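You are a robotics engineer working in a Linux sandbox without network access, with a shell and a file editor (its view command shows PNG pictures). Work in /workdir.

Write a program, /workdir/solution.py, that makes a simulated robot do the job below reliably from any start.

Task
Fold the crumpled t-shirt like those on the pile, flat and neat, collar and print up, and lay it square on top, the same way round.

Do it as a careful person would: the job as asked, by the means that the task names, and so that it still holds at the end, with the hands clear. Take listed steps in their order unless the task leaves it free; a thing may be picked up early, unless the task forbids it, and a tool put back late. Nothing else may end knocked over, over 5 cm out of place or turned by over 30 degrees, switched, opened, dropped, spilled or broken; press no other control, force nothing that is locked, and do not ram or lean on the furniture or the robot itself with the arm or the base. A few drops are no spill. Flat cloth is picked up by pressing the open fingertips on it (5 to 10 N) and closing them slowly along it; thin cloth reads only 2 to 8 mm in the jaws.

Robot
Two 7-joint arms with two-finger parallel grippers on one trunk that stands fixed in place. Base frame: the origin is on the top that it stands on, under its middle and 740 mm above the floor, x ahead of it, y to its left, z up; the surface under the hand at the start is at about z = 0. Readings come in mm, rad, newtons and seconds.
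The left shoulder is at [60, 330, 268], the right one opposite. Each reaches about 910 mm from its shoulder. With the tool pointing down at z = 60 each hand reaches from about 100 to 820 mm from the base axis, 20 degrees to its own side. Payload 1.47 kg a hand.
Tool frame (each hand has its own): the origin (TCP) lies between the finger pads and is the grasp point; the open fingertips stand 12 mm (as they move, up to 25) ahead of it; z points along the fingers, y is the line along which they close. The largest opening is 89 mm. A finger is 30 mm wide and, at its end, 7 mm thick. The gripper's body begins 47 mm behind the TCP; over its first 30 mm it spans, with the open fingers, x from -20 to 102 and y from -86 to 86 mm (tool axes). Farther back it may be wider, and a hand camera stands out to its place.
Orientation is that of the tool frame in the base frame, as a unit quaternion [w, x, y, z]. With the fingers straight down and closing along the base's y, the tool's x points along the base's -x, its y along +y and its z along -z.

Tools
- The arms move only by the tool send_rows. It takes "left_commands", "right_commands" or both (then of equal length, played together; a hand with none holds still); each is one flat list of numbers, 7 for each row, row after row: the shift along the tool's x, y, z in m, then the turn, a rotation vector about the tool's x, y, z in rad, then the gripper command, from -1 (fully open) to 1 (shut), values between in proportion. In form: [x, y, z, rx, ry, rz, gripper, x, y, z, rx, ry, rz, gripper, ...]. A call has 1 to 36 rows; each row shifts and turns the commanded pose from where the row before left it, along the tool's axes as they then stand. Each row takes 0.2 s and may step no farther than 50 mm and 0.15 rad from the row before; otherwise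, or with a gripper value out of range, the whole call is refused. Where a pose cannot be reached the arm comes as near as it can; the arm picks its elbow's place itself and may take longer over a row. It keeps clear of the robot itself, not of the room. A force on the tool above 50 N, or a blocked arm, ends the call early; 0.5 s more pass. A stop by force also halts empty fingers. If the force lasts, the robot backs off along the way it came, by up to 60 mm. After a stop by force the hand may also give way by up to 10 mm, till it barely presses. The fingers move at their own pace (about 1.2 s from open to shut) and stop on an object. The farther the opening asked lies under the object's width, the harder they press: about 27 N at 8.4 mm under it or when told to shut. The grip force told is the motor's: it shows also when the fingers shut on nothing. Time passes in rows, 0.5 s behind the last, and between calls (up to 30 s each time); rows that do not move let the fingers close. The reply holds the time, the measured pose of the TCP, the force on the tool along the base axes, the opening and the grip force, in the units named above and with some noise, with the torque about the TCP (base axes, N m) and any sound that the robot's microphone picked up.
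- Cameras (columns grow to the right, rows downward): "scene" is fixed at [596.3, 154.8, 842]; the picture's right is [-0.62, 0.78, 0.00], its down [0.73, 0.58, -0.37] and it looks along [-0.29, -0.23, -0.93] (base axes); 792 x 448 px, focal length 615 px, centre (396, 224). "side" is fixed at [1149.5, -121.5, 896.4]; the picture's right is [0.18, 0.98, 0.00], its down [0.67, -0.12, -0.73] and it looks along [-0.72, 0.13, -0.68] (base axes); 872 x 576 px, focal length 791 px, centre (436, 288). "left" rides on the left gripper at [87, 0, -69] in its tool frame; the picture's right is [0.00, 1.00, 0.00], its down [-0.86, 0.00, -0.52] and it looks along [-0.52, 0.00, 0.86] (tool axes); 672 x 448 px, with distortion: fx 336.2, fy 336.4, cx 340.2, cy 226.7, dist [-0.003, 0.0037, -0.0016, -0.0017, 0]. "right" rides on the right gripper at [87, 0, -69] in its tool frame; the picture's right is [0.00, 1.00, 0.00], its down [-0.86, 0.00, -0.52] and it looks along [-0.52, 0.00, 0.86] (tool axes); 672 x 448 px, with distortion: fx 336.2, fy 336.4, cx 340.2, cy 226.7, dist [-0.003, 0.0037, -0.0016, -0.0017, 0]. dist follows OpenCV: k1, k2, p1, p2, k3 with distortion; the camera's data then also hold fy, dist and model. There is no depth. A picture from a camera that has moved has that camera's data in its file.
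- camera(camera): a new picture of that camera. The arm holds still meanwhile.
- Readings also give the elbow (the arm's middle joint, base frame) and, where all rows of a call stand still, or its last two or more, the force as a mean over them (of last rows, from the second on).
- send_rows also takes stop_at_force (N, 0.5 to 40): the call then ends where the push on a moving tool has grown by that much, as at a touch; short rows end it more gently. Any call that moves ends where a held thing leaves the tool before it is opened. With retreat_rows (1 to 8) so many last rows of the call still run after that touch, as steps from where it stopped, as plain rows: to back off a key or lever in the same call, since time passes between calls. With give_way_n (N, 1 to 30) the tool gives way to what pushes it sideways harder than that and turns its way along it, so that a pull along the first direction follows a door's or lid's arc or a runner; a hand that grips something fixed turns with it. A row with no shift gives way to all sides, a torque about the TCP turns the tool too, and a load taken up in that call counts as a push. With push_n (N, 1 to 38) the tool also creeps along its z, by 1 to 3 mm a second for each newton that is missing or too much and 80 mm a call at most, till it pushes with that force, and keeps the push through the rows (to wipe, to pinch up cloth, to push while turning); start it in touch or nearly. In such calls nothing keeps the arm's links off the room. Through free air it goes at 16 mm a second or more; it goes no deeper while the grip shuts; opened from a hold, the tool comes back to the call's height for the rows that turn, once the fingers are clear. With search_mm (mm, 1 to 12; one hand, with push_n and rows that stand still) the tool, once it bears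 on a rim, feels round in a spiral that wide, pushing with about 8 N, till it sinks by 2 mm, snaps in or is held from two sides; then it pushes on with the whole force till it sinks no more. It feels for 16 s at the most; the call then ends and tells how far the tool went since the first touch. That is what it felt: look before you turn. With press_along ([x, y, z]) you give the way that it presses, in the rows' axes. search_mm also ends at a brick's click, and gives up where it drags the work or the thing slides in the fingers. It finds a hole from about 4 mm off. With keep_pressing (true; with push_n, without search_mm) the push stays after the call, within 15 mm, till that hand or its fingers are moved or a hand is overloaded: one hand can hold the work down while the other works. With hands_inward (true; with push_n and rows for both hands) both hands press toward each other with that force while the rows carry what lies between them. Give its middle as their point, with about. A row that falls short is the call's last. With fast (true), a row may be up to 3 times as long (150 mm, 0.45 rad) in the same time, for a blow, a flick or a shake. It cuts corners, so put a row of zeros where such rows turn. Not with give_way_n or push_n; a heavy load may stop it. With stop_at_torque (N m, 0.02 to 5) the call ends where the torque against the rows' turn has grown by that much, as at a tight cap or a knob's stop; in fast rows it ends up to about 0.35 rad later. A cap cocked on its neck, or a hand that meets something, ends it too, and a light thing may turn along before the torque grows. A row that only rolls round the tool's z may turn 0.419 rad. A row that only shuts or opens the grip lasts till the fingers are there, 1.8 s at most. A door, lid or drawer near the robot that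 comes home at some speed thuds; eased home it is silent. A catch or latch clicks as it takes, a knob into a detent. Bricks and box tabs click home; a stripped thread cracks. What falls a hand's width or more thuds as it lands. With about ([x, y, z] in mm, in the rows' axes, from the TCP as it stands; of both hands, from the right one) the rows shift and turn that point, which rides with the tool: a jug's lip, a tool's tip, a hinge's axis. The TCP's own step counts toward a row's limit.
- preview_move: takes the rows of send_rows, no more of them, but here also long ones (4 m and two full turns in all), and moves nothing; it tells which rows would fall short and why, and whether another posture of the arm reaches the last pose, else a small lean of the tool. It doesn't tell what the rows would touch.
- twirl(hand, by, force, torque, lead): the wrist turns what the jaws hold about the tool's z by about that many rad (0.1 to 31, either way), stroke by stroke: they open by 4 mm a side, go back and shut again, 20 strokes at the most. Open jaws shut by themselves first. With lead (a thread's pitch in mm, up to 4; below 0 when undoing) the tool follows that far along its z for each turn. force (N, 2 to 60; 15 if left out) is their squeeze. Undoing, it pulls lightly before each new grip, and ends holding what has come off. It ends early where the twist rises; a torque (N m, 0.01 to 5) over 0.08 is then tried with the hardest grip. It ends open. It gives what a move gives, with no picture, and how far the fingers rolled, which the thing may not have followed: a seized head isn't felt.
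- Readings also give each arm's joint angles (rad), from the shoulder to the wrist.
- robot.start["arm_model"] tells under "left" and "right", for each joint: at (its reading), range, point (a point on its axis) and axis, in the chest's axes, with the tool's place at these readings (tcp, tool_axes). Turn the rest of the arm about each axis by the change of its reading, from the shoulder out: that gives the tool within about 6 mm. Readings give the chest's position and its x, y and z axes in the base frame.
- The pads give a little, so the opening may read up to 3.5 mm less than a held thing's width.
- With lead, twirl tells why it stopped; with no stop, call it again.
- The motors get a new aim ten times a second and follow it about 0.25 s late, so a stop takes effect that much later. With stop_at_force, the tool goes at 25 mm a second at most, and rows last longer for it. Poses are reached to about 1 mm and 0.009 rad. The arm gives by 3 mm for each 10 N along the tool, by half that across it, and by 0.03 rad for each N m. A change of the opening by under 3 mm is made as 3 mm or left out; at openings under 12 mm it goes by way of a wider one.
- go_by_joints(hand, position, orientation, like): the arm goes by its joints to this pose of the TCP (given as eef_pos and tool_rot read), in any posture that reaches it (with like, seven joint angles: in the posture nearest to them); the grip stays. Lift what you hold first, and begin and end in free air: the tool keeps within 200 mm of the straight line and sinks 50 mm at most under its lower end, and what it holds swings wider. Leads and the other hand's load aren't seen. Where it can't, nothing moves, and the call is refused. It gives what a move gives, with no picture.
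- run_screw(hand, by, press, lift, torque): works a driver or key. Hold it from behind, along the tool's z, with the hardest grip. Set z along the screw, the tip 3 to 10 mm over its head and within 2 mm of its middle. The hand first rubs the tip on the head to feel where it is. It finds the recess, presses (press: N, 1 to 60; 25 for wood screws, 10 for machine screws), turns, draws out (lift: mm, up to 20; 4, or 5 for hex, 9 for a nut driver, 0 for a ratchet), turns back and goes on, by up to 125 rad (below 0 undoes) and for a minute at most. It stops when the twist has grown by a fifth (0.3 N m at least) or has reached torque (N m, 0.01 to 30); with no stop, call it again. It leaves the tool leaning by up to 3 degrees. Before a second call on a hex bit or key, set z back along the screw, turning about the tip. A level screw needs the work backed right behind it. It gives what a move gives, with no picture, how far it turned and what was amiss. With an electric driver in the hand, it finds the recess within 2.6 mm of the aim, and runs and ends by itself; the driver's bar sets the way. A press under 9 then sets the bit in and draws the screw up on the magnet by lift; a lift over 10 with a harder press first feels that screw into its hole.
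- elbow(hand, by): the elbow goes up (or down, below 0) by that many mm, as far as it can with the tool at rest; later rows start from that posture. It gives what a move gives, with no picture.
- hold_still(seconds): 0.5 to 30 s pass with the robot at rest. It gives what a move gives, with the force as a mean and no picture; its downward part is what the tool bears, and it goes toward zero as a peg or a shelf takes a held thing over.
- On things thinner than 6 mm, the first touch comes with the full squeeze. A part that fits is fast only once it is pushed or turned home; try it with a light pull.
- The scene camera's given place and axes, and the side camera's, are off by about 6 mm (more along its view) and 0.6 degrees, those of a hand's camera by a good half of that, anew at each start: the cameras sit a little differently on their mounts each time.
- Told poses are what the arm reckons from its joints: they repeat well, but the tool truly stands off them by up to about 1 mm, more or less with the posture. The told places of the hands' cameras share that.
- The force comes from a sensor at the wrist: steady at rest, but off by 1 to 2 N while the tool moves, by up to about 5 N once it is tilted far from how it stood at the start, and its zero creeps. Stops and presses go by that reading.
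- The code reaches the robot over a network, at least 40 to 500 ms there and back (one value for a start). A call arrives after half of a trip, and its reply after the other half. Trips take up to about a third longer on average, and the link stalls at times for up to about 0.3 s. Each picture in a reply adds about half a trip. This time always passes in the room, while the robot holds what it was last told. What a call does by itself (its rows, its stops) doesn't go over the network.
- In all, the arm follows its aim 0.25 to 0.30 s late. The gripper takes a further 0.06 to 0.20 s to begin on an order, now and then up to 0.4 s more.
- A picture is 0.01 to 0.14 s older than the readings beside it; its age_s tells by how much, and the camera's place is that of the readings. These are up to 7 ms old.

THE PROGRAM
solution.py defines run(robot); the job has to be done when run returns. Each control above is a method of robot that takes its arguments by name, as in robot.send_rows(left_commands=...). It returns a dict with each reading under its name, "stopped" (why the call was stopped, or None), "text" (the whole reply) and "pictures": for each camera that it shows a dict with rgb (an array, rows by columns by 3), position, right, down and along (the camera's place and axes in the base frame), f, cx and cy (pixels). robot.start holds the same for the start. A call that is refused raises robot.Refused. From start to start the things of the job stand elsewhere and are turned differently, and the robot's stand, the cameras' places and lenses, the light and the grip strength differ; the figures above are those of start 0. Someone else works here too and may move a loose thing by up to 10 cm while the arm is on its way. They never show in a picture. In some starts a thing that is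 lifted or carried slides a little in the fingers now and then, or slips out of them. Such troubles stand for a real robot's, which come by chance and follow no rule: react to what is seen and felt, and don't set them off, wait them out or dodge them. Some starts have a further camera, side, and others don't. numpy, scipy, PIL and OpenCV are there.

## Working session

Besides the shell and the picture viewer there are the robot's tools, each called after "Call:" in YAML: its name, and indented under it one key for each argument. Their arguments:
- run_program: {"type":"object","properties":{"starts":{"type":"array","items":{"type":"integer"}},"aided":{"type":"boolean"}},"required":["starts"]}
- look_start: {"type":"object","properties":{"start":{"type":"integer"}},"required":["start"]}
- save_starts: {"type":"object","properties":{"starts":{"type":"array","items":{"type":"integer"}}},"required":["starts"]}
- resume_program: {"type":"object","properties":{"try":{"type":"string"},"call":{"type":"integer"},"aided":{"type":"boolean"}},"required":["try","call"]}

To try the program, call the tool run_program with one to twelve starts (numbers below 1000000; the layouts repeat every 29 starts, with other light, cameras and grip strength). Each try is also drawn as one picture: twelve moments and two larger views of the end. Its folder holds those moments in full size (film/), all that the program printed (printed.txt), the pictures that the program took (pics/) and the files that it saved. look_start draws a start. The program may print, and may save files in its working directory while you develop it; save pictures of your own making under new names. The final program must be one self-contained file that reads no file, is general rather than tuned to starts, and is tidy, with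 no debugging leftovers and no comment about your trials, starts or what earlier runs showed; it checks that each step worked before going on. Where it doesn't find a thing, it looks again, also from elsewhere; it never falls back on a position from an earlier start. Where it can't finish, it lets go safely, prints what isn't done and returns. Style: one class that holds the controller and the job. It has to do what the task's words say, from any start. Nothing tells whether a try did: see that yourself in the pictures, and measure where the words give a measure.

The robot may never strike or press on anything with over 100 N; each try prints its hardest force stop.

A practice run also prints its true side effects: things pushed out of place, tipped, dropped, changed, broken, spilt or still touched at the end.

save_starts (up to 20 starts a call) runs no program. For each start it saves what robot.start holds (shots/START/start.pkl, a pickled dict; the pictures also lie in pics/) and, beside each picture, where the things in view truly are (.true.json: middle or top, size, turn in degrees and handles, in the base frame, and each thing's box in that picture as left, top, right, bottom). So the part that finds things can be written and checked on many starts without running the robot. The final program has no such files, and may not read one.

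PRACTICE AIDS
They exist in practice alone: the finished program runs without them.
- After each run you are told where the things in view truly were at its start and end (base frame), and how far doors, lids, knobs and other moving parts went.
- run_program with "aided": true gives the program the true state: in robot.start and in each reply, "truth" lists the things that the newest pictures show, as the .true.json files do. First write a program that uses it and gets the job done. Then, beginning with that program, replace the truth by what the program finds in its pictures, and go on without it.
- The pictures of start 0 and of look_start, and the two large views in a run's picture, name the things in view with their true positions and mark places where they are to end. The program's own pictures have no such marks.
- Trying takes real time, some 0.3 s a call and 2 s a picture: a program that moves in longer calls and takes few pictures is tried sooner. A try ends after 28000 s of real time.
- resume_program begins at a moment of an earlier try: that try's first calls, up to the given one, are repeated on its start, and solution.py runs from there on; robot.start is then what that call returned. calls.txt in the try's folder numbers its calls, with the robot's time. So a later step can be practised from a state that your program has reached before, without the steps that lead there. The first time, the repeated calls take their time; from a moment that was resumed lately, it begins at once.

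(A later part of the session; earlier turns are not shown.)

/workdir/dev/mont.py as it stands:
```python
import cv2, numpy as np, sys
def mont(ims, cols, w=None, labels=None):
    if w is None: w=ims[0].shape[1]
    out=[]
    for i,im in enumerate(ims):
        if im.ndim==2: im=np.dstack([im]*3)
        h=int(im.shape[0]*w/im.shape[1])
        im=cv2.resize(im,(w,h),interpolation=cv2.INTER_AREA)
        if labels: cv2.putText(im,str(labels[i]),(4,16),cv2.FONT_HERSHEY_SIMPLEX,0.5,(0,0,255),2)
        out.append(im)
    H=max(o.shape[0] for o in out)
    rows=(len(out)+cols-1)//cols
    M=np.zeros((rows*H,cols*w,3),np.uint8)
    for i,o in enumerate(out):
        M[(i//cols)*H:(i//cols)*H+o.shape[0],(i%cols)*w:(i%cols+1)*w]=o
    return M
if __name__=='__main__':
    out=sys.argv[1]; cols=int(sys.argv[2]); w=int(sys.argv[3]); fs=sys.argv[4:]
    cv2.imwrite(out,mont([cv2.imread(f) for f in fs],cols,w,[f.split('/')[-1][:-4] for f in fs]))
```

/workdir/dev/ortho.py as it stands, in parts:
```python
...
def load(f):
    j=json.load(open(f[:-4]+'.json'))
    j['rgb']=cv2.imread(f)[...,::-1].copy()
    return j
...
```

```bash
cd /workdir/w; sed -n 680,1000p main.py
```

```text
    def take_lobe(self):
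        """Pinch the lobe that sticks out farthest from the lying shirt, and tell with which hand."""
        places = patch(0, 900, -700, 700, 4.0)
        for elsewhere in (None, 420, 420 - 250j, 420 + 250j):
            if elsewhere is not None:
                self.look(elsewhere)
            inside = ndimage.distance_transform_edt(self.cloth(places, 40) > 0.3)
            if inside.max() > 8:
                break
        else:
            raise RuntimeError("the shirt is not in sight")
        middle = places.flat[inside.argmax()]
        self.look(middle)
        hand, place, ridge = self.lobe(self.outline(middle, 360, height=12))
        self.move({other(hand): [self.waiting(other(hand))]}, slack=80)
        self.pinch({hand: place}, ridge, thickness=20)
        return hand

    def lobe(self, points):
        """The hand, the place and the ridge for the point that is farthest from the cloth's broad parts."""
        cells = np.round([(points.real - points.real.min()) / 3, (points.imag - points.imag.min()) / 3]).astype(int) + 1
        mask = np.zeros(cells.max(1) + 2, bool)
        mask[tuple(cells)] = True
        inside = 3 * ndimage.distance_transform_edt(ndimage.binary_fill_holes(mask))
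        out, nearest = ndimage.distance_transform_edt(inside < min(45, inside.max()), return_indices=True)
        efforts = np.array([self.effort({h: points}, 0) + 15 * (h == "left") for h in HANDS])
        k = np.argmax(3 * out[tuple(cells)] - 0.5 * efforts.min(0) - 0.3 * excess(self.trespass(points) + 15))
        way = flat(cells[:, k] - nearest[:, cells[0, k], cells[1, k]])
        return (HANDS[efforts[:, k].argmin()], *self.end(points[abs(points - points[k]) < 75], way or 1))

    def take_end(self, free, near, way):
        """Pinch the end that trails along way, with the hand that holds the shirt out of the way."""
        holder = other(free)
        for moved in (False, True):
            self.look(near, [free], 370)
            near, ridge = self.end(self.outline(near, 300), way)
            if moved or abs(near - flat(self.tip(holder))) > 230:
                break
            self.move({holder: [self.nook(holder, near - 340 * way, 140, near)]}, slack=200)
        self.pinch({free: near}, ridge)

    def take_lowest(self, holder):
        """Let the shirt hang from one hand, trail its lowest tip on the table and take that with the other."""
        free = other(holder)
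        path = self.moments({holder: 0j}, 1, [(-30, 800), (180, 590), (400, 350)])
        cloth = [(place + side, weight) for place, weight in ((-30, 1), (70, 1), (180, 0.3), (330, 0.05)) for side in (80j, -80j)]
        _, frame = self.plan(cloth, path, [{holder: 400, free: 20}])
        here = self.state(holder)
        way = [self.upright(holder, world(frame, places[holder]), z) for places, z in path]
        self.move({free: [self.waiting(free)],
                   holder: [stance(flat(here), max(here[2], z), here[3]) for z in (60, 380)] + way[:1]}, rest=3, slack=60)
        self.move({holder: way[1:]}, slack=60)
        self.take_end(free, world(frame, 60), -frame[1])

    def spread(self):
        """Raise both holds, draw them apart and tell how far they go."""
        half = 0.5j * np.clip(norm(self.tip("left") - self.tip("right")) - 20, 250, 560)
        self.move({h: [self.state(h) * [1, 1, 0, 1, 0, 0] + stance(0j, max(self.tip(h)[2], 180), 0),
                       self.upright(h, self.middle + side, 560)] for h, side in zip(HANDS, (half, -half))}, slack=60)
        return self.stretch(730, 3.0)

    def take_sleeve(self, free, span):
        """Drape the sleeve that hangs below a diagonal hold, and take it with the hand that had the hem's corner."""
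        hang = 435 if span > 590 else 540
        path = [(-70, hang + 70), (170, hang - 170)]
        sites = []
        for side in (0.5j, -0.5j):
            holds = {"left": side * span, "right": -side * span}
            tip = 0.4 * holds[free]
            cloth = [(tip + 20 + 50j, 1), (tip + 20 - 50j, 1), (tip - 80, 1), (-tip, 0.05), (-210 + tip, 0.1), (-210 - tip, 0.1)]
            sites.append((*self.plan(cloth, self.moments(holds, -1, path), [{free: tip, other(free): -200 - 1.5 * tip}]), holds, tip))
        _, frame, holds, tip = min(sites, key=lambda site: site[0])
        self.drape(frame, holds, -1, path, span - 12)
        tip = world(frame, tip)
        self.move({h: [self.nook(h, world(frame, 0.6 * place - 220), 120, None if h == free else tip)]
                   for h, place in holds.items()}, slack=80)
        self.release([free], opening=60)
        self.take_end(free, tip, frame[1])

    def hem_corners(self, frame, reach=420.0):
        """The tips of the cloth to either side of a frame that points outward from the hem, as local places."""
        points = local(frame, self.outline(frame[0], reach))
        return [self.extreme(points, 1 + side) for side in (1j, -1j)]

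    def flat_hem(self, frame):
        """The frame on the hem that lies straight about here, pointing outward, and its corners in it."""
        left, right = self.hem_corners(frame)
        turn, half = unit(azimuth(left - right) - 90), abs(left - right) / 2
        hem = world(frame, (left + right) / 2), frame[1] * turn
        distance, _, rough = self.border(hem, -70, 1, 70, np.linspace(-150, 150, 7))
        if not SIDE - 35 < half < SIDE + 25 or abs(azimuth(turn)) > 35 or abs(distance - 85) > 25 or rough > 16:
            raise RuntimeError("the hem doesn't lie flat")
        return hem, (1j * half, -1j * half)

    def take_corners(self, hem, corners, order):
        """Pinch the side seams just inside the corners of the hem; order tells which hand takes which."""
        places = {}
        for h, corner, side in zip(order, corners, (1j, -1j)):
            start = corner - P["hem_in"] - 60 * side
            places[h] = world(hem, start + side * (min(self.edge(hem, start, side, 60), 85) - P["hem_side"]))
        self.pinch(places, azimuth(hem[1]) + 90)

    def take_hem(self, span):
        """Drape the hem of the shirt that hangs from its sleeves, and if it lies flat, take both its corners."""
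        path = [(-60, 575), (180, 335)]
        cloth = [(place, weight) for side in (1j, -1j) for place, weight in (
            (10 + SIDE * side, 1), (-30 + SIDE * side, 1), (-90 + SIDE * side, 0.2), (0, 0.5), (-230 + 150 * side, 0.03), (-300, 0.02))]
        sites = []
        for side in (1j, -1j):
            holds = {"left": side * span / 2, "right": -side * span / 2}
            then = [{"left": side * 210 - 30, "right": -side * 210 - 30}]
            sites.append((*self.plan(cloth, self.moments(holds, -1, path), then), holds))
        _, frame, holds = min(sites, key=lambda site: site[0])
        self.drape(frame, holds, -1, path, span - 12)
        self.move({h: [self.nook(h, world(frame, 0.5 * place - 245), 120)] for h, place in holds.items()}, slack=80)
        self.release(HANDS, opening=60)
        self.look(world(frame, -40))
        self.take_corners(*self.flat_hem(frame), HANDS if holds["left"].imag > 0 else HANDS[::-1])

    def open_out(self):
        """Go from tip to tip until the hands hold the two corners of the hem.

        Below a sleeve hangs the far corner of the hem, below these two the other sleeve, and below both sleeves the
        hem. How far the hands can be drawn apart tells which two tips they hold."""
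        holder = next((h for h in HANDS if self.holds(h)), None) or self.take_lobe()
        self.take_lowest(holder)
        for count in range(4):
            span = self.spread()
            if span < 570:
                holder = other(holder)
            elif span < 655 + 15 * count:
                return self.take_hem(span)
            self.take_sleeve(other(holder), span)
        raise RuntimeError("the sleeves don't come to hand")

    def change_hands(self):
        """Set the corners of the hem down one behind the other, and take each with the other hand."""
        path = [(-250, 690), (-230, 270), (-30, 70)]
        cloth = [(line + side, weight) for line, weight in ((30, 1), (-60, 0.3)) for side in (190j, -190j)] + [(-250, 0.03)]
        sites = []
        for side in (180j, -180j):
            holds = {"left": side, "right": -side}
            sites.append((*self.plan(cloth, self.moments(holds, 1, path + [(0, 20)]), [{"left": -side, "right": side}]), holds))
        _, frame, holds = min(sites, key=lambda site: site[0])
        self.drape(frame, holds, 1, path, 360, floor=0)
        self.release(HANDS, 25 * frame[1])
        self.look(frame[0])
        corners = self.hem_corners(frame, 300)
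        if max(abs(corner - 20 - side) for corner, side in zip(corners, (195j, -195j))) > 80:
            raise RuntimeError("the corners of the hem don't lie where they were set down")
        self.take_corners(frame, corners, HANDS[::-1] if holds["left"].imag > 0 else HANDS)

    def share(self, frame, ends):
        """Give two local places to the hands, whichever way is easier."""
        return min((dict(zip(HANDS, order)) for order in (ends, ends[::-1])),
                   key=lambda holds: self.effort({h: world(frame, place) for h, place in holds.items()}, 0))

    def lay_out(self):
        """Lay the shirt out from its hem with the print up; the hem's end is let down in pleats."""
        hang, end = COLLAR - HEM - 25, FOLD - 50 - P["run"]
        path = [(end - COLLAR + 5, hang + 35), (end + 25, hang - 200), (end + 125, hang - 295), (end + 230, hang - 400)]
        holds = {"left": end + 215j, "right": end - 215j}
        cloth = [(place, weight) for side in (1j, -1j) for place, weight in (
            (SHOULDER + 150 * side, 0.02), (50 + 270 * side, 0.02), (20 + 90 * side, 0.3), (FOLD + 80 * side, 0.5),
            (FOLD + SIDE * side, 1), (end + SIDE * side, 0.3))]
        _, frame = self.plan(cloth, self.moments(holds, -1, path + [(0, 30)]), [{"left": FOLD + 210j, "right": FOLD - 210j}])
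        for changed in (False, True):
            span = self.spread()
            if not 360 < span < 510:
                raise RuntimeError("the hands don't hold the hem")
            self.drape(frame, holds, -1, path[:-1], span - 10, gaze=48)
            self.view()
            prints = [found for found in self.prints(frame[0], 190, 6) if abs(found[0] - self.pile[0]) > 60]
            if prints or changed:
                break
            self.change_hands()
        if not prints or abs(azimuth(prints[0][1] / frame[1])) > 25:
            raise RuntimeError("the shirt doesn't come to lie with its print up")
        self.carry([(world(frame, end - offset), self.pair()[1], span - 15, z, 0j) for offset, z in (path[-1], (0, 32))], slack=60)
        self.release(HANDS, opening=50)
        self.shirt = frame

    def find_shirt(self, z):
        """Look for the print where the shirt was laid, and from elsewhere if it isn't there."""
        for aside in (0, -120):
            self.look(world(self.shirt, 20) + aside)
            self.find_pile(self.pile[0], 130)
            frames = [frame for frame in self.prints(self.shirt[0], 160, z) if abs(frame[0] - self.pile[0]) > 150]
            if frames:
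                return frames[0]
        raise RuntimeError("the print is not in sight")

    @staticmethod
    def crease_ends(side):
        return [FOLD + 18 + CREASE * side, SHOULDER - P["tuck_in"] + CREASE * side]

    def halve(self):
        """Pinch both side seams at the fold, and drape the shirt with the hem half under the chest."""
        frame = self.find_shirt(6)
        frame = frame[0], unit(azimuth(frame[1] + self.shirt[1]))
        widths = [min(self.edge(frame, P["halve_a"] - 40 * k, side, SIDE, band=12) + 10 * k for k in (0, 1)) for side in (1j, -1j)]
        if not 400 < sum(widths) < 520:
            raise RuntimeError("the shirt doesn't lie flat")
        ends = self.share(frame, [P["halve_a"] + side * (width - 18) for side, width in zip((1j, -1j), widths)])
        lip = P["halve_w"] / 2
        holds = {h: FOLD + lip + 220j * np.sign(place.imag) for h, place in ends.items()}
        path = self.drape_path(COLLAR - FOLD - lip, 30)
        cloth = [(place, weight) for side in (1j, -1j) for place, weight in (
            (SHOULDER + CREASE * side, 0.3), (40 + CREASE * side, 0.3), (FOLD + CREASE * side, 1), (FOLD + SIDE * side, 0.2),
            (50 + 300 * side, 0.02), (COLLAR, 0.1), (40, 0.5), (FOLD, 0.5))]
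        creases = [dict(zip(HANDS, self.crease_ends(side)[::order])) for side in (1j, -1j) for order in (1, -1)]
        _, site = self.plan(cloth, self.moments(holds, -1, path + [(0, 20)]), creases)
        self.pinch({h: world(frame, place) for h, place in ends.items()}, azimuth(frame[1]) + 90,
                   {h: world(site, place) for h, place in holds.items()}, opening=P["halve_w"])
        self.hoist(200)
        self.drape(site, holds, -1, path, self.stretch(510, P["halve_pull"]) - 5, floor=0)
        self.release(HANDS, -25 * site[1])
        self.shirt = site

    def squared(self, frame, reach, height):
        """The print's frame squared with the fold edge, and where that edge lies in it."""
        distance, turn, _ = self.border(frame, 0j, -1, -FOLD, np.linspace(-reach, reach, 9), height=height)
        if abs(azimuth(turn)) > 12 or abs(distance + FOLD) > 35:
            raise RuntimeError("the fold doesn't lie square under the print")
        return (frame[0], frame[1] * turn), -distance

    def tuck(self):
        """Hang the halved shirt from one crease, lay the far side down first and the rest back over it."""
        frame, fold = self.squared(self.find_shirt(10), 170, 10)
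        lip = P["tuck_w"] / 2 - 3
        hang, turn_z = SLEEVE + P["tuck_b"] - lip, P["turn_z"]
        far = lip - 2 * CREASE
        path = [(far + hang - turn_z + 25, hang + 35), (far + 60, turn_z + 95), (far - 25, turn_z + 20), (far, turn_z),
                (far + 45, turn_z - 35), (-35, 70)]
        cloth = [(end + side * 150, 1) for end in (FOLD, 40, COLLAR) for side in (1j, 0, -1j)]
        then = [{"left": FOLD - 110j, "right": FOLD + 110j}]
        sites = []
        for side in (1j, -1j):
            shoulder = min(self.edge(frame, CREASE * side, 1, SHOULDER, height=10), SHOULDER + 10, 2 * fold - HEM + 5)
            ends = [end + P["tuck_b"] * side for end in (fold + 18, shoulder - P["tuck_in"])]
            for order in (1, -1):
                places = dict(zip(HANDS, world(frame, np.array(ends[::order]))))
                holds = {h: end - side * (lip + 4) for h, end in zip(HANDS, ends[::order])}
                cost, site = self.plan(cloth, self.moments(holds, side, path + [(0, 20)]), then)
                cost += 0.2 * abs(azimuth(site[1] / self.pile[1]))
                cost += 2 * self.effort(places, 0) + sum(excess(self.trespass(place) + 40) for place in places.values())
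                sites.append((cost, site, side, places, holds))
        _, site, side, places, holds = min(sites, key=lambda option: option[0])
        self.pinch(places, azimuth(frame[1]), {h: world(site, place) for h, place in holds.items()},
                   opening=P["tuck_w"], force=P["tuck_f"], thickness=12)
        self.hoist(200, -frame[1] * side * 70)
        span = self.stretch(abs(places["left"] - places["right"]) * 1.1, P["tuck_pull"]) - 4
        self.drape(site, holds, side, path, span, floor=8, step=30)
        self.release(HANDS, 25 * site[1] * side)
        self.shirt = site

    def stack(self):
        """Carry the folded shirt by its fold edge, and drape it on the pile with its collar first."""
        frame, fold = self.squared(self.find_shirt(18), 90, 16)
        left, right = (self.border(frame, 0j, side, CREASE, np.linspace(-100, 140, 7) * -side.imag, height=16)[0] for side in (1j, -1j))
        collar = max(self.edge(frame, 72 * side, 1, COLLAR, band=4, height=10) for side in (1j, -1j))
        self.size = (fold, collar, left, right)
        self.look(world(self.pile, PILE_MIDDLE), ["left"])
        if not self.find_pile(self.pile[0], 160):
            self.survey()
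        site = world(self.pile, PILE_MIDDLE - complex(fold + collar, left - right) / 2), self.pile[1]
        seams = max(P["stack_b"], left + right - SIDE + 18)
        holds = {h: complex(fold + P["stack_end"], left - right + side * seams) for h, side in zip(HANDS, (-1, 1))}
        self.pinch({h: world(frame, place) for h, place in holds.items()}, azimuth(frame[1]) + 90,
                   {h: world(site, place) for h, place in holds.items()}, opening=P["stack_w"], force=P["stack_f"], thickness=22)
        self.hoist(200, 100 * frame[1])
        path = self.drape_path(collar - fold - P["stack_end"], P["stack_drag"], PILE_TOP)
        self.drape(site, holds, -1, path, abs(holds["left"] - holds["right"]) * P["stack_pull"], floor=PILE_TOP + 8, step=30)
        self.release(HANDS, -P["stack_sweep"] * site[1])
        self.shirt = site

    def inspect(self):
        self.look(world(self.pile, PILE_MIDDLE))

    def recover(self):
        """Get both arms free and into a good posture; one hand may keep its hold."""
        held = [h for h in HANDS if self.holds(h)][:1]
        free = [h for h in HANDS if h not in held]
        steps = [lambda: self.fingers(free, [60]),
                 lambda: self.move({h: [self.state(h) + stance(side, max(200 - self.tip(h)[2], 0), 0)] for h, side in zip(HANDS, (50j, -50j))}),
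                 lambda: self.move({h: [self.waiting(h)] for h in free}),
                 lambda: [self.unwind(h) for h in HANDS if self.wound(h)],
                 lambda: held or self.look(self.middle)]
        for step in steps:
            try:
                step()
            except RuntimeError as trouble:
                print("While getting clear:", trouble)

    def work(self):
        self.survey()
        while self.now["clock"] < PATIENCE:
            try:
                for step in (self.open_out, self.lay_out, self.halve, self.tuck, self.stack, self.inspect):
                    step()
                return
            except RuntimeError as trouble:
                print("Starting over:", trouble)
                self.recover()


def run(robot):
    ShirtFolder(robot).work()
```

```bash
cd /workdir/w; cat dev.py; cat var.py; cat build.sh mk.sh; cat kin_test.py
```

```text
# ======================= development wrapper =======================
import time, traceback, functools, os
MOCK = "MOCK" in os.environ


def R(x):
    if isinstance(x, dict): return {k[0] if k in HANDS else k: R(v) for k, v in x.items()}
    if isinstance(x, (list, tuple)): return [R(v) for v in x]
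    if isinstance(x, np.ndarray): return R(x.tolist())
    if isinstance(x, complex): return f"{azimuth(x):.1f}deg" if abs(abs(x) - 1) < 1e-6 else (round(x.real), round(x.imag))
    if isinstance(x, float): return round(float(x), 1)
    return x


class Dev(ShirtFolder):
    def __init__(self, robot):
        super().__init__(robot)
        self.file, self.t0, self.calls, self.stage, self.top = open("log.txt", "a"), time.time(), 0, "", None
        self.has_side = "side" in robot.start["pictures"] or getattr(robot, "has_side", False)

    def log(self, *a):
        print(f"[{self.calls}] t={self.now['clock']:.0f} w={time.time()-self.t0:.0f}", *a, file=self.file, flush=True)

    def call(self, name, **kw):
        if self.now["clock"] > P.get("limit", 1e9): raise TimeoutError("dev limit")
        try:
            reply = super().call(name, **kw)
        finally:
            self.calls += 1
        if name != "camera":
            self.log("    ", name[:4], (reply["stopped"] or "")[:70], *[f"|{h[0]} {np.round(self.state(h)).astype(int).tolist()} w={self.width(h)} F={reply[h+'_ft_force']} q={np.round(reply[h+'_joint angles'],1).tolist()}" for h in HANDS])
            for line in reply.get("text", "").split("\n"):
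                if any(k in line for k in ("reach", "sound", "short", "slip")): self.log("    !", line[:300])
        for t in reply.get("truth", []):
            if "work" in t["name"] and name == "camera":
                self.log("   truth", np.round(t["own_corners"]).astype(int).tolist(), np.round(t["neck"]).astype(int).tolist(), {k: v for k, v in t.items() if k not in ("own_corners", "neck", "name", "box")})
        return reply

    def snap(self, tag):
        if self.has_side and not MOCK and P.get("snaps", True):
            try: self.call("camera", camera="side"); self.log("SIDE", self.stage, tag)
            except RuntimeError: self.has_side = False

    def view(self, hands=HANDS):
        super().view(hands)
        G = patch(-50, 1000, -650, 750, 2.0)[::-1, ::-1]
        top, best = np.zeros(G.shape + (3,), np.float32), np.full(G.shape, 1e9)
        z = {"stack": 16, "inspect": 55}.get(self.stage, 6)
        for h, v in zip(hands, self.views):
            u, w, _ = self.project(v, solid(G, z)); u, w = u.astype("f"), w.astype("f")
            rgb = cv2.remap(v["rgb"].astype("f") / self.white[h], u, w, cv2.INTER_LINEAR)
            d = abs(G - flat(v["position"])) + 1e4 * (cv2.remap(v["clear"], u, w, cv2.INTER_NEAREST) < 0.5) + 1e5 * (rgb.max(2) == 0)
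            rgb[d > 1e4] *= 0.6
            top[d < best], best = rgb[d < best], np.minimum(d, best)
        self.top = np.clip(np.maximum(top[..., ::-1], 0) ** 0.8 * 235, 0, 255).astype(np.uint8).copy()
        self.name = f"v{self.calls:03d}_{self.stage}.jpg"
        if self.pile: self.line(world(self.pile, PILE_MIDDLE + np.array([180 + 140j, 180 - 140j, -180 - 140j, -180 + 140j, 180 + 140j])), (0, 200, 0))
        if self.brink: self.line(world(self.brink, np.array([-1500j, 1500j])), (0, 200, 200))
        self.mark([])

    @staticmethod
    def px(p): return int(round((750 - p.imag) / 2)), int(round((1000 - p.real) / 2))

    def line(self, pts, colour):
        for a, b in zip(pts[:-1], pts[1:]): cv2.line(self.top, self.px(a), self.px(b), colour, 1)

    def mark(self, points, colour=(0, 0, 255)):
        if self.top is not None:
            for p in points: cv2.circle(self.top, self.px(p), 2, colour, -1)
            cv2.imwrite(self.name, self.top, [cv2.IMWRITE_JPEG_QUALITY, 92])

    def pinch(self, places, *a, **k):
        self.log("PINCH", R(places), R(a), R(k)); self.mark(places.values())
        super().pinch(places, *a, **k)
        if MOCK: self.log("   HELD", {h: np.round(self.robot.cloth.uv[p[0]]).astype(int).tolist() for h, p in self.robot.cloth.pins.items()})

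    def move(self, paths, *a, **k):
        t = self.tracks(paths, 47.0); gap = self.gap(*np.broadcast_arrays(*(t.get(h, self.state(h)[None]) for h in HANDS))).min()
        if gap < 20: self.log("GAP", round(gap))
        super().move(paths, *a, **k)

    def squared(self, frame, *a):
        try: result = super().squared(frame, *a)
        except RuntimeError as e:
            self.log("IGNORED", e); result = frame, FOLD
        self.log("   SQUARED", R(result))
        return result

    def carry(self, ways, **k):
        super().carry(ways, **k)
        if k.get("rest"): self.snap("hang")

    def release(self, hands, *a, **k):
        if self.stage in ("tuck", "stack"): self.snap("laid")
        super().release(hands, *a, **k)


def traced(name):
    def method(self, *a, **k):
        result = getattr(super(Dev, self), name)(*a, **k)
        self.log("  ", name.upper(), R(result))
        return result
    setattr(Dev, name, method)


def staged(name):
    def method(self, *a, **k):
        outer, self.stage = self.stage, name; self.log("=====", name)
        if MOCK: self.robot.single = name not in ("tuck", "stack")
        try:
            result = getattr(ShirtFolder, name)(self, *a, **k)
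        except RuntimeError as e:
            self.log("FAILED", e); self.snap("failed")
            raise
        if name == "change_hands": self.stage = outer
        if name == "stack": self.log("SIZE", R(self.size))
        if name == "inspect": self.snap("end")
        return result
    setattr(Dev, name, method)


for _n in ("prints", "border", "end", "stretch", "find_pile", "hem_corners", "lobe", "nook"): traced(_n)
for _n in ("survey", "take_lobe", "take_lowest", "take_sleeve", "take_hem", "change_hands", "lay_out", "halve", "tuck", "stack", "inspect", "recover"): staged(_n)
_plan = ShirtFolder.plan
def _logged_plan(self, *a):
    r = _plan(self, *a); self.log("   PLAN", R(r))
    import pickle
    self.__dict__.setdefault("plans", []).append((self.stage, self.pile, self.brink, *a, r)); pickle.dump(self.plans, open("plans.pkl", "wb"))
    return r
Dev.plan = _logged_plan


def run(robot):
    x = Dev(robot)
    key = round(robot.start["pictures"]["scene"]["position"][0]) if "scene" in robot.start["pictures"] else 0
    P.update(VARIANTS.get(key, {}))
    x.log("variant", key, P)
    print("variant", VARIANTS.get(key, {}))
    try:
        MAIN(x)
    except Exception:
        x.log(traceback.format_exc()); print(traceback.format_exc())
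    print("clock", x.now["clock"], "stage", x.stage, R(getattr(x, "size", None)))

KEY = {0: 596, 1: 342, 2: 458, 3: 722, 4: 419, 5: 586, 6: 533, 7: 372, 8: 610, 9: 188, 10: 456, 11: 441, 12: 319, 13: 218, 14: 593, 16: 520, 17: 663, 18: 165, 19: 469,
       20: 470, 21: 573, 22: 616, 23: 557, 24: 414, 25: 647, 26: 623, 27: 608, 28: 532, 29: 558, 42: 549, 46: 556, 52: 590, 58: 655, 81: 572}
VARIANTS = {}
def vary(starts, **k):
    for n in starts: VARIANTS.setdefault(KEY[n], {}).update(k)
P["limit"] = 300
PATIENCE = 110
MAIN = lambda x: x.work()

vary([4, 6, 14, 23], stack_b=84)
vary([3, 17, 6], stack_drag=15)
vary([5, 21], stack_drag=55)
#!/bin/bash
cd /workdir/w; python3 - <<'P'
m=open('main.py').read(); m=m[:m.rindex('def run(robot)')]
open('../solution.py','w').write(m+open('dev.py').read()+open('var.py').read())
P
#!/bin/bash
cd /workdir/w; ./build.sh
echo "$@" | tr ' ' '\n' | OMP_NUM_THREADS=1 OPENBLAS_NUM_THREADS=1 xargs -P 2 -I{} sh -c 'python3 mock.py ../solution.py {} 2>&1 | grep -v "^variant" | tr "\n" " " | cut -c1-700; echo'
"""kinematics only: lay_out .. stack on all layouts"""
import sys,os,numpy as np
src=open('mock.py').read(); exec(src[:src.index("if __name__")] if "if __name__" in src else src)
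Cloth.step=lambda *a:None
Robot.render=lambda s,c:{}
exec(open('main.py').read())
for kv in os.environ.get('PV','').split(): k,v=kv.split('='); P[k]=float(v)
class K(ShirtFolder):
    stage='';
    def holds(s,h): return s.grip[h]==0
    def view(s,*a): pass
    def find_pile(s,*a): return True
    def find_shirt(s,z): s.look(world(s.shirt,20)); return s.shirt
    def prints(s,near,*a): return [(near,s.last[1])]
    def plan(s,*a):
        c,s.last=super().plan(*a); s.costs.setdefault(s.stage,[]).append(round(c)); return c,s.last
    def squared(s,f,*a): return f,-143.
    def border(s,f,st,w,g,*a,**k): return g,1,0
    def edge(s,f,st,w,g,*a,**k): return g if g!=COLLAR else 210
    def stretch(s,limit,pull):
        span={'lay_out':440,'halve':475}.get(s.stage,limit/1.04); m,a,_=s.pair(); s.carry([(m,a,span,s.tip('left')[2],0j)],slack=80); return span
    def move(s,paths,*a,**k):
        t=s.tracks(paths,47.0); B=np.broadcast_arrays(*(t.get(h,s.state(h)[None]) for h in HANDS)); G=s.gap(*B); g=G.min()
        if g<15: print(n_,'  LOW',s.stage,sys._getframe(1).f_code.co_name,sys._getframe(2).f_code.co_name,round(g),G.argmin(),'/',len(G),[np.round(b[G.argmin()]).astype(int).tolist() for b in B])
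        s.gaps[s.stage]=min(s.gaps.get(s.stage,999),round(g)); n=len(s.robot.short)
        try: super().move(paths,*a,**k)
        finally:
            if len(s.robot.short)>n: s.shorts.append((s.stage,s.robot.short[n][:40].strip(),[np.round(s.state(h)).astype(int).tolist() for h in HANDS]))
    def hoist(s,*a):
        s.took=[np.round(s.state(h)).astype(int).tolist()[3:] for h in HANDS],round(s.pair()[1]); super().hoist(*a)
    def release(s,hands,*a,**k):
        if s.stage=='stack': s.landed=[np.round(s.state(h)).astype(int).tolist() for h in HANDS]
        super().release(hands,*a,**k)
for n in map(int,sys.argv[1:]):
    n_=n; r=Robot(n); x=K(r); L=r.L; x.gaps={}; x.shorts=[]; x.costs={}; x.landed=None
    d=unit(L['yaw']+90); x.pile=(complex(*L['pile'])-41*d,d); v=complex(*r.v); x.brink=(v*L['edge'],v)
    pl=patch(300,440,-100,100,10.0); x.middle=pl.flat[np.argmin(x.trespass(pl)+0.3*abs(pl-400))]
    for h in HANDS: x.unwind(h)
    x.grip=dict.fromkeys(HANDS,0); err=''
    try:
        for st in ('lay_out','halve','tuck','stack'): x.stage=st; getattr(x,st)()
    except RuntimeError as e: err=f'FAILED {st} {e}'
    print(n,'gaps',list(x.gaps.values()),'cost',[min(c) for c in x.costs.values()],x.took,x.landed,err,x.shorts[:3],flush=True)
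```

```bash
cd /workdir; cat /tmp/plans.py; python3 - <<'P'
import json,numpy as np
L=json.load(open('dev/layouts.json'))
print(type(L), list(L.items())[0] if isinstance(L,dict) else L[0])
for n in range(29):
    l=L[str(n)] if isinstance(L,dict) else L[n]
    c=complex(*l['pile']); d=np.exp(1j*np.radians(l['yaw']+90)); R=60-330j; Ls=60+330j
    out=[]
    for side in (1j,-1j):
        for a in (-159,124):
            p=c+d*(a+139*side); out.append((round(abs(p-R)),round(abs(p-Ls))))
    print(n,'ang',round(l['ang']),'edge',round(l['edge']),'pile',np.round(l['pile']),'collar',round((l['yaw']+90+180)%360-180),'heap',np.round(l['heap']),out)
P
cat w/mock.py | head -150
```

```text
import sys,pickle,numpy as np,cv2
sys.path.insert(0,'/workdir/dev')
from mont import mont
ims=[];labs=[]
def px(p): return int(round((750-p.imag)/3)),int(round((1000-p.real)/3))
for d in sys.argv[2:]:
    seen={}
    for stage,pile,brink,cloth,moments,then,(cost,fr) in pickle.load(open(d+'/plans.pkl','rb')):
        if stage not in seen or cost<seen[stage][-1][0]: seen[stage]=(stage,pile,brink,cloth,moments,then,(cost,fr))
    for stage,pile,brink,cloth,moments,then,(cost,fr) in seen.values():
        im=np.full((400,500,3),255,np.uint8); W=lambda f,l:f[0]+f[1]*l
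        def line(P,c):
            for a,b in zip(P[:-1],P[1:]): cv2.line(im,px(a),px(b),c,1)
        line(W(pile,40+np.array([180+140j,180-140j,-180-140j,-180+140j,180+140j])),(0,160,0)); line(W(brink,np.array([-1500j,1500j])),(0,160,160))
        for p,r in ((0j,45),(60+330j,63),(60-330j,63)): cv2.circle(im,px(p),r//3,(0,0,0),1)
        for p,w in cloth: cv2.circle(im,px(W(fr,complex(p))),2+int(4*w),(200,100,0),-1)
        for h,c in (('left',(0,0,255)),('right',(255,0,255))):
            P=[W(fr,complex(m[0][h])) for m in moments if h in m[0]]
            if P: line(P,c); cv2.circle(im,px(P[0]),4,c,1)
            for t in then[:1]:
                if h in t: cv2.drawMarker(im,px(W(fr,complex(t[h]))),c,cv2.MARKER_TILTED_CROSS,8)
        ims.append(im); labs.append(f"{d.split('/')[-1]} {stage} {cost:.0f}")
cv2.imwrite(sys.argv[1],mont(ims,6,320,labs))
<class 'dict'> ('0', {'ang': 0, 'edge': 744.0, 'pile': [494.0, 420.0], 'yaw': 92.0, 'heap': [550.0, 38.0]})
0 ang 0 edge 744 pile [494. 420.] collar -178 heap [550.  38.] [(859, 599), (684, 319), (1070, 633), (936, 379)]
1 ang 45 edge 350 pile [483. 410.] collar 125 heap [224.  40.] [(664, 421), (798, 259), (933, 629), (1032, 534)]
2 ang 45 edge 602 pile [717. 341.] collar 146 heap [558. -30.] [(851, 737), (786, 478), (1112, 867), (1064, 661)]
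3 ang 45 edge 552 pile [699. 350.] collar 118 heap [491.  13.] [(758, 619), (857, 463), (1032, 838), (1107, 730)]
4 ang 45 edge 494 pile [600. 359.] collar 139 heap [417. -45.] [(744, 597), (754, 355), (1020, 752), (1027, 579)]
5 ang 45 edge 546 pile [603. 247.] collar 132 heap [479.  -3.] [(657, 620), (678, 366), (933, 760), (948, 573)]
6 ang 45 edge 450 pile [628. 328.] collar 129 heap [401. 161.] [(717, 599), (769, 382), (995, 777), (1033, 625)]
7 ang 45 edge 396 pile [573. 362.] collar 136 heap [309.  87.] [(717, 560), (753, 328), (994, 724), (1021, 564)]
8 ang 45 edge 550 pile [637. 283.] collar 121 heap [414. -42.] [(675, 597), (758, 394), (952, 786), (1013, 646)]
9 ang 45 edge 546 pile [740 360] collar 147 heap [482. 129.] [(884, 758), (813, 501), (1144, 891), (1090, 686)]
10 ang 45 edge 450 pile [578. 318.] collar 151 heap [337.   7.] [(741, 626), (679, 350), (1002, 725), (957, 506)]
11 ang 45 edge 448 pile [674. 444.] collar 140 heap [490. 159.] [(859, 653), (862, 438), (1134, 834), (1137, 678)]
12 ang 45 edge 398 pile [560. 492.] collar 148 heap [372. 159.] [(836, 563), (834, 339), (1111, 735), (1109, 582)]
13 ang 0 edge 710 pile [414. 477.] collar 166 heap [485.  84.] [(792, 475), (730, 204), (1053, 594), (1008, 411)]
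14 ang 45 edge 598 pile [668. 319.] collar 132 heap [ 474. -108.] [(752, 650), (773, 422), (1028, 818), (1044, 652)]
15 ang 45 edge 500 pile [674. 364.] collar 130 heap [439.  32.] [(778, 635), (820, 430), (1056, 823), (1087, 677)]
16 ang 45 edge 500 pile [728 356] collar 134 heap [516.  56.] [(828, 703), (832, 482), (1104, 878), (1107, 714)]
17 ang 0 edge 746 pile [492. 332.] collar -176 heap [554.  35.] [(804, 613), (605, 350), (998, 600), (846, 326)]
18 ang 90 edge 446 pile [ 636. -207.] collar 97 heap [ 178. -164.] [(460, 846), (481, 604), (734, 999), (747, 804)]
19 ang 45 edge 446 pile [453. 282.] collar 135 heap [268. -35.] [(572, 482), (636, 215), (850, 607), (894, 427)]
20 ang 45 edge 394 pile [416. 274.] collar 138 heap [248.  -7.] [(548, 465), (608, 187), (826, 570), (867, 380)]
21 ang 45 edge 598 pile [608. 197.] collar 144 heap [ 458. -142.] [(676, 685), (610, 405), (934, 767), (888, 532)]
22 ang 45 edge 448 pile [652. 377.] collar 142 heap [431.  83.] [(805, 652), (788, 409), (1078, 805), (1065, 625)]
23 ang 0 edge 752 pile [479. 420.] collar 167 heap [535. -49.] [(793, 549), (696, 267), (1043, 634), (971, 416)]
24 ang 45 edge 596 pile [626. 220.] collar 135 heap [490. -72.] [(672, 663), (660, 399), (944, 787), (935, 582)]
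25 ang 0 edge 758 pile [493. 323.] collar 171 heap [ 546. -119.] [(751, 593), (608, 315), (980, 621), (875, 364)]
26 ang 0 edge 746 pile [401. 357.] collar 172 heap [550. -45.] [(712, 497), (600, 220), (955, 537), (875, 299)]
27 ang 45 edge 548 pile [725 379] collar 154 heap [550.  91.] [(907, 761), (806, 493), (1157, 875), (1080, 656)]
28 ang 45 edge 596 pile [640 315] collar 130 heap [439. -20.] [(721, 619), (761, 394), (999, 790), (1028, 630)]
"""Kinematic robot + single-layer PBD cloth, for logic tests only."""
import sys, os, json, pickle, numpy as np, cv2
from scipy.spatial.transform import Rotation as Rot
exec(open('/workdir/dev/kin.py').read())
H=('left','right')
os.environ['MOCK']='1'
OUT=np.array([(238,0),(238,400),(288,380),(365,510),(200,625),(143,647),(72,685),(0,665)],float)
def inside(poly,P): return np.array([cv2.pointPolygonTest(poly.astype(np.float32),(float(p[0]),float(p[1])),True) for p in P])
class Cloth:
    def __init__(s,c,rng):
        poly=np.vstack([OUT,(OUT*[-1,1])[-2::-1]]); s.poly=poly
        xs=np.r_[-365,-322,-280,np.linspace(-238,238,15),280,322,365]; ys=np.linspace(0,685,20); s.xs,s.ys=xs,ys
        G=np.stack(np.meshgrid(xs,ys,indexing='ij'),-1); d=inside(poly,G.reshape(-1,2)).reshape(G.shape[:2]); ok=d>-14
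        idx=-np.ones(ok.shape,int); idx[ok]=np.arange(ok.sum()); s.uv=G[ok]; s.idx=idx
        s.groups=[]
        for (di,dj,k) in ((1,0,1),(0,1,1),(1,1,.5),(1,-1,.5),(2,0,.03),(0,2,.03)):
            E={}
            for i in range(len(xs)):
                for j in range(len(ys)):
                    a,b=i+di,j+dj
                    if 0<=a<len(xs) and 0<=b<len(ys) and ok[i,j] and ok[a,b]: E.setdefault(((i//max(di,1)) if di else (j//dj))%2,[]).append((idx[i,j],idx[a,b]))
            for e in E.values():
                e=np.array(e); s.groups.append((e[:,0],e[:,1],np.linalg.norm(s.uv[e[:,0]]-s.uv[e[:,1]],axis=1),k))
        T=[]
        for i in range(len(xs)-1):
            for j in range(len(ys)-1):
                q=[v for v in (idx[i,j],idx[i+1,j],idx[i+1,j+1],idx[i,j+1]) if v>=0]
                if len(q)>=3: T.append(q[:3])
                if len(q)==4: T.append([q[0],q[2],q[3]])
        s.T=np.array(T)
        u=s.uv-[0,320]; a=rng.uniform(0,6.28); R=np.array([[np.cos(a),-np.sin(a)],[np.sin(a),np.cos(a)]])
        tri=lambda x,p: np.abs((x+p/2)%(2*p)-p)-p/2
        f=np.c_[tri(u[:,0]+rng.uniform(-80,80),170),tri(u[:,1]+rng.uniform(-80,80),190)]
        s.x=np.c_[f@R.T+c,2+rng.uniform(0.3,1,len(u))*np.maximum(0,100-0.8*np.linalg.norm(f,axis=1))]; s.v=s.x*0; s.pins={}; s.quiet=99
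        near=lambda p:int(np.argmin(np.linalg.norm(s.uv-p,axis=1)))
        s.marks=[near(p) for p in ((238,0),(-238,0),(-365,510),(365,510),(0,665))]
    def at(s,u,v):
        i=np.searchsorted(s.xs,u)-1; j=np.searchsorted(s.ys,v)-1; a=(u-s.xs[i])/(s.xs[i+1]-s.xs[i]); b=(v-s.ys[j])/(s.ys[j+1]-s.ys[j]); X=lambda p,q:s.x[s.idx[i+p,j+q]]
        return (1-a)*(1-b)*X(0,0)+a*(1-b)*X(1,0)+(1-a)*b*X(0,1)+a*b*X(1,1)
    def step(s,dt,tips,floor):
        if not s.pins and s.quiet>12: return
        x0=s.x.copy(); s.v[:,2]-=9810*dt*0.35; s.v*=0.85; x=s.x+s.v*dt
        f=floor(x0); f=np.where(x0[:,2]<f-45,-1e4,f)
        for it in range(5):
            for h,(ii,off,geo) in s.pins.items():
                d=x-tips[h]; n=np.linalg.norm(d,axis=1)+1e-9; x=tips[h]+d*np.minimum(1,geo/n)[:,None]
            for a,b,l,k in s.groups:
                d=x[b]-x[a]; n=np.sqrt((d*d).sum(1))+1e-9; c=d*(k*0.5*(1-l/n))[:,None]; x[a]+=c; x[b]-=c
                for h,(ii,off,geo) in s.pins.items(): x[ii]=tips[h]+off
            pen=f+2-x[:,2]; m=pen>0; x[m,2]=f[m]+2
            t=x[m,:2]-x0[m,:2]; n=np.linalg.norm(t,axis=1)+1e-9; x[m,:2]-=t*np.minimum(1,1.5*np.minimum(pen[m],3)/n)[:,None]
        s.v=(x-x0)/dt; s.x=x; s.quiet=0 if s.pins else s.quiet+1
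class Refused(Exception): pass
class Robot:
    Refused=Refused
    def __init__(s,n,seed=0):
        st=pickle.load(open(f'/workdir/shots/{n}/start.pkl','rb')); s.st=st; s.L=json.load(open('/workdir/dev/layouts.json'))[str(n%29)]
        s.arm={h:Arm(st,h) for h in H}; s.q={h:np.array(st[h+'_joint angles']) for h in H}; s.w={h:89. for h in H}; s.t=0; s.n=0; s.short=[]
        s.cloth=Cloth(np.array(s.L['heap']),np.random.default_rng(seed+n))
        a=np.radians(90 if s.L['ang']==0 else 45 if s.L['ang']==45 else 0); s.u=np.array([np.cos(a),np.sin(a)]); s.v=np.array([s.u[1],-s.u[0]])
        a=np.radians(s.L['yaw']); s.pu=np.array([np.cos(a),np.sin(a)]); s.pv=np.array([s.pu[1],-s.pu[0]]); s.pc=np.array(s.L['pile'],float)
        s.start=dict(st); s.start.update(s.read()); pass
        s.start['pictures']={c:s.render(c) for c in st['pictures']}
    def floor(s,x):
        d=x[:,:2]-s.pc; m=np.minimum(143-np.abs(d@s.pu),186-np.abs(d@s.pv))
        return np.where(x[:,:2]@s.v>s.L['edge'],-740,np.clip(m+20,0,20)*2)
    def pose(s,h): x,X,_,_=s.arm[h].fk(s.q[h]); return x,Rot.from_matrix(X)
    def tip(s,h): x,R=s.pose(h); return x+R.apply([0,0,24])
    def tension(s):
        p=s.cloth.pins
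        if len(p)<2: return 0
        return max(0,np.linalg.norm(s.tip('left')-s.tip('right'))-np.linalg.norm(s.cloth.uv[p['left'][0][0]]-s.cloth.uv[p['right'][0][0]])+5)*0.15
    def read(s,stopped=None,text=''):
        r=dict(stopped=stopped,text=text,clock=round(s.t,1),pictures={})
        for h in H:
            x,R=s.pose(h); q=R.as_quat(); d=s.tip(H[h=='left'])-s.tip(h)
            r.update({h+'_eef_pos':x.round(1).tolist(),h+'_tool_rot':[q[3],*q[:3]],h+'_ft_force':(s.tension()*d/np.linalg.norm(d)).round(1).tolist(),h+'_width':3. if h in s.cloth.pins else round(s.w[h],1),h+'_gripper_force':0,h+'_joint angles':s.q[h].tolist(),h+'_elbow':s.arm[h].fk(s.q[h])[2][3].tolist()})
        return r
    def truth(s):
        x=s.cloth.x[s.cloth.marks]
        return [dict(name='blue work t-shirt',centre=s.cloth.x.mean(0).tolist(),own_corners=x[:4].tolist(),neck=x[4].tolist(),lies_open=0),dict(name='folded blue t-shirt',centre=[*s.pc,29],yaw=s.L['yaw'])]
    def advance(s,old,n=5):
        new={h:s.tip(h) for h in H}
        for k in range(1,n+1): s.cloth.step(0.04,{h:old[h]+(new[h]-old[h])*k/n for h in H},s.floor)
        s.t+=0.04*n
    def setgrip(s,h,g):
        w=44.5*(1-g); c=s.cloth
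        if w<1 and s.w[h]>=1:
            t=s.tip(h); d=np.linalg.norm(c.x-t,axis=1); ii=np.argsort(d); ii=ii[d[ii]<max(d.min()+4,22)]
            if getattr(s,'single',True):
                k=ii[np.argmax(np.linalg.norm(c.uv[ii]-[0,330],axis=1))]; ii=np.r_[k,ii[(np.linalg.norm(c.uv[ii]-c.uv[k],axis=1)<45)&(ii!=k)]]
            if d.min()<34: c.pins[h]=(ii,(c.x[ii]-t)*0.8,np.min([np.linalg.norm(c.uv-c.uv[i],axis=1) for i in ii],0)+d[ii].max()); c.quiet=0
        if w>8: c.pins.pop(h,None)
        s.w[h]=w
    def send_rows(s,left_commands=None,right_commands=None,stop_at_force=None,push_n=None,fast=False,dry=False,**kw):
        C={h:np.array(c).reshape(-1,7) for h,c in zip(H,(left_commands,right_commands)) if c is not None}; N={len(c) for c in C.values()}; m=3 if fast else 1
        if len(N)!=1 or not 1<=max(N)<=36: raise Refused('rows %s'%N)
        for c in C.values():
            if not dry and (np.linalg.norm(c[:,:3],axis=1).max()>0.05*m or np.linalg.norm(c[:,3:6],axis=1).max()>0.15*m) or np.abs(c[:,6]).max()>1 or not np.isfinite(c).all(): raise Refused('step')
        if stop_at_force:
            C={h:np.repeat(c*([.2]*6+[1]),5,0) for h,c in C.items()}; N={5*max(N)}
        P={h:s.pose(h) for h in C}; text=''; stopped=None; T0=s.tension(); q0=dict(s.q)
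        if push_n:
            for h in C:
                t=s.tip(h); P[h]=(P[h][0]+[0,0,max(s.floor(t[None])[0]+3-t[2],-60)],P[h][1])
        for k in range(max(N)):
            old={h:s.tip(h) for h in H}
            for h,c in C.items():
                x,R=P[h]; P[h]=(x+R.apply(c[k,:3]*1000),R*Rot.from_rotvec(c[k,3:6]))
                s.q[h],e=s.arm[h].ik(*P[h],s.q[h]+0.2*(s.arm[h].seed(P[h][0])-s.q[h])*[1,0,1,0,0,0,0],iters=30,margin=0.0)
                if e>0.02: text+=f'{h} hand out of reach row {k} {e:.2f} {s.q[h].round(2)}\n'
                if dry: continue
                s.setgrip(h,c[k,6]); t=s.tip(h)
                if t[2]<s.floor(t[None])[0]-6: stopped='force'; text+='hit'
            if text and not dry: s.short.append(text)
            if dry:
                if text: break
                continue
            s.advance(old,5)
            if s.tension()-T0>(stop_at_force or 50): stopped='force'
            if text or stopped: break
        if dry: s.q=q0; return dict(text=text or 'every row is in reach',stopped=None)
        s.advance({h:s.tip(h) for h in H},12); s.n+=1
        return s.read(stopped,text)
    def preview_move(s,**kw): return s.send_rows(dry=True,**kw)
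    def go_by_joints(s,hand,position,orientation,like=None):
        w,x,y,z=orientation; q,e=s.arm[hand].ik(np.array(position),Rot.from_quat([x,y,z,w]),like if like is not None else s.q[hand],iters=150)
        if e>0.02: raise Refused('cannot reach')
        old={h:s.tip(h) for h in H}; s.q[hand]=q; s.advance(old,75); s.n+=1; return s.read()
    def hold_still(s,seconds): s.advance({h:s.tip(h) for h in H},int(seconds*25)); s.n+=1; return s.read()
    def render(s,c):
        if c not in s.st['pictures']: raise Refused('no camera')
        p=dict(s.st['pictures'][c]); p.pop('dist',None)
        if c in H:
            x,R=s.pose(c); p.update(position=x+R.apply([87,0,-69]),right=R.apply([0,1,0]),down=R.apply([-.857,0,-.515]),along=R.apply([-.515,0,.857]))
        M=np.array([p['right'],p['down'],p['along']]); o=np.array(p['position']); h,w=p['rgb'].shape[:2]
        U,V=np.meshgrid(np.arange(w),np.arange(h)); D=np.dstack([(U-p['cx'])/p['f'],(V-p['cy'])/p.get('fy',p['f']),np.ones((h,w))])@M
        hit=lambda z:(o+D*((z-o[2])/np.minimum(D[...,2:],-1e-3)))[...,:2]
        im=np.full((h,w,3),(120,117,120),np.uint8); g=hit(0); im[(g@s.v<s.L['edge'])&(g@s.v>s.L['edge']-850)&(np.abs(g@s.u)<1200)]=(215,212,205)
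        for z in (2,20,40):
            g=hit(z)-s.pc; a,b=g@s.pu,g@s.pv; im[(np.abs(a)<137)&(np.abs(b-3)<175)]=(55,80,125) if z==40 else (35,50,80)
        im[(np.abs(a)<80)&(np.abs(b-8)<18)]=(225,225,225); im[(np.abs(a)<92)&(np.abs(b-41)<6)]=(220,130,70)
        cl=s.cloth; Y=(cl.x-o)@M.T; px=np.c_[Y[:,0]/Y[:,2]*p['f']+p['cx'],Y[:,1]/Y[:,2]*p.get('fy',p['f'])+p['cy']]
        X=cl.x[cl.T]; n=np.cross(X[:,1]-X[:,0],X[:,2]-X[:,0]); front=(n*(o-X[:,0])).sum(1)>0; uv=cl.uv[cl.T].mean(1)
        for i in np.argsort(X[:,:,2].mean(1)-np.abs(uv[:,0])*0.01+uv[:,1]*0.01):
            if Y[cl.T[i],2].min()<30: continue
            col=(55,80,125)
            cv2.fillConvexPoly(im,(px[cl.T[i]]*8).astype(np.int32),col,cv2.LINE_AA,3)
        for v0,v1,col in ((478,512,(225,225,225)),(454,466,(220,130,70))):
            for u0 in range(-85,85,17):
```

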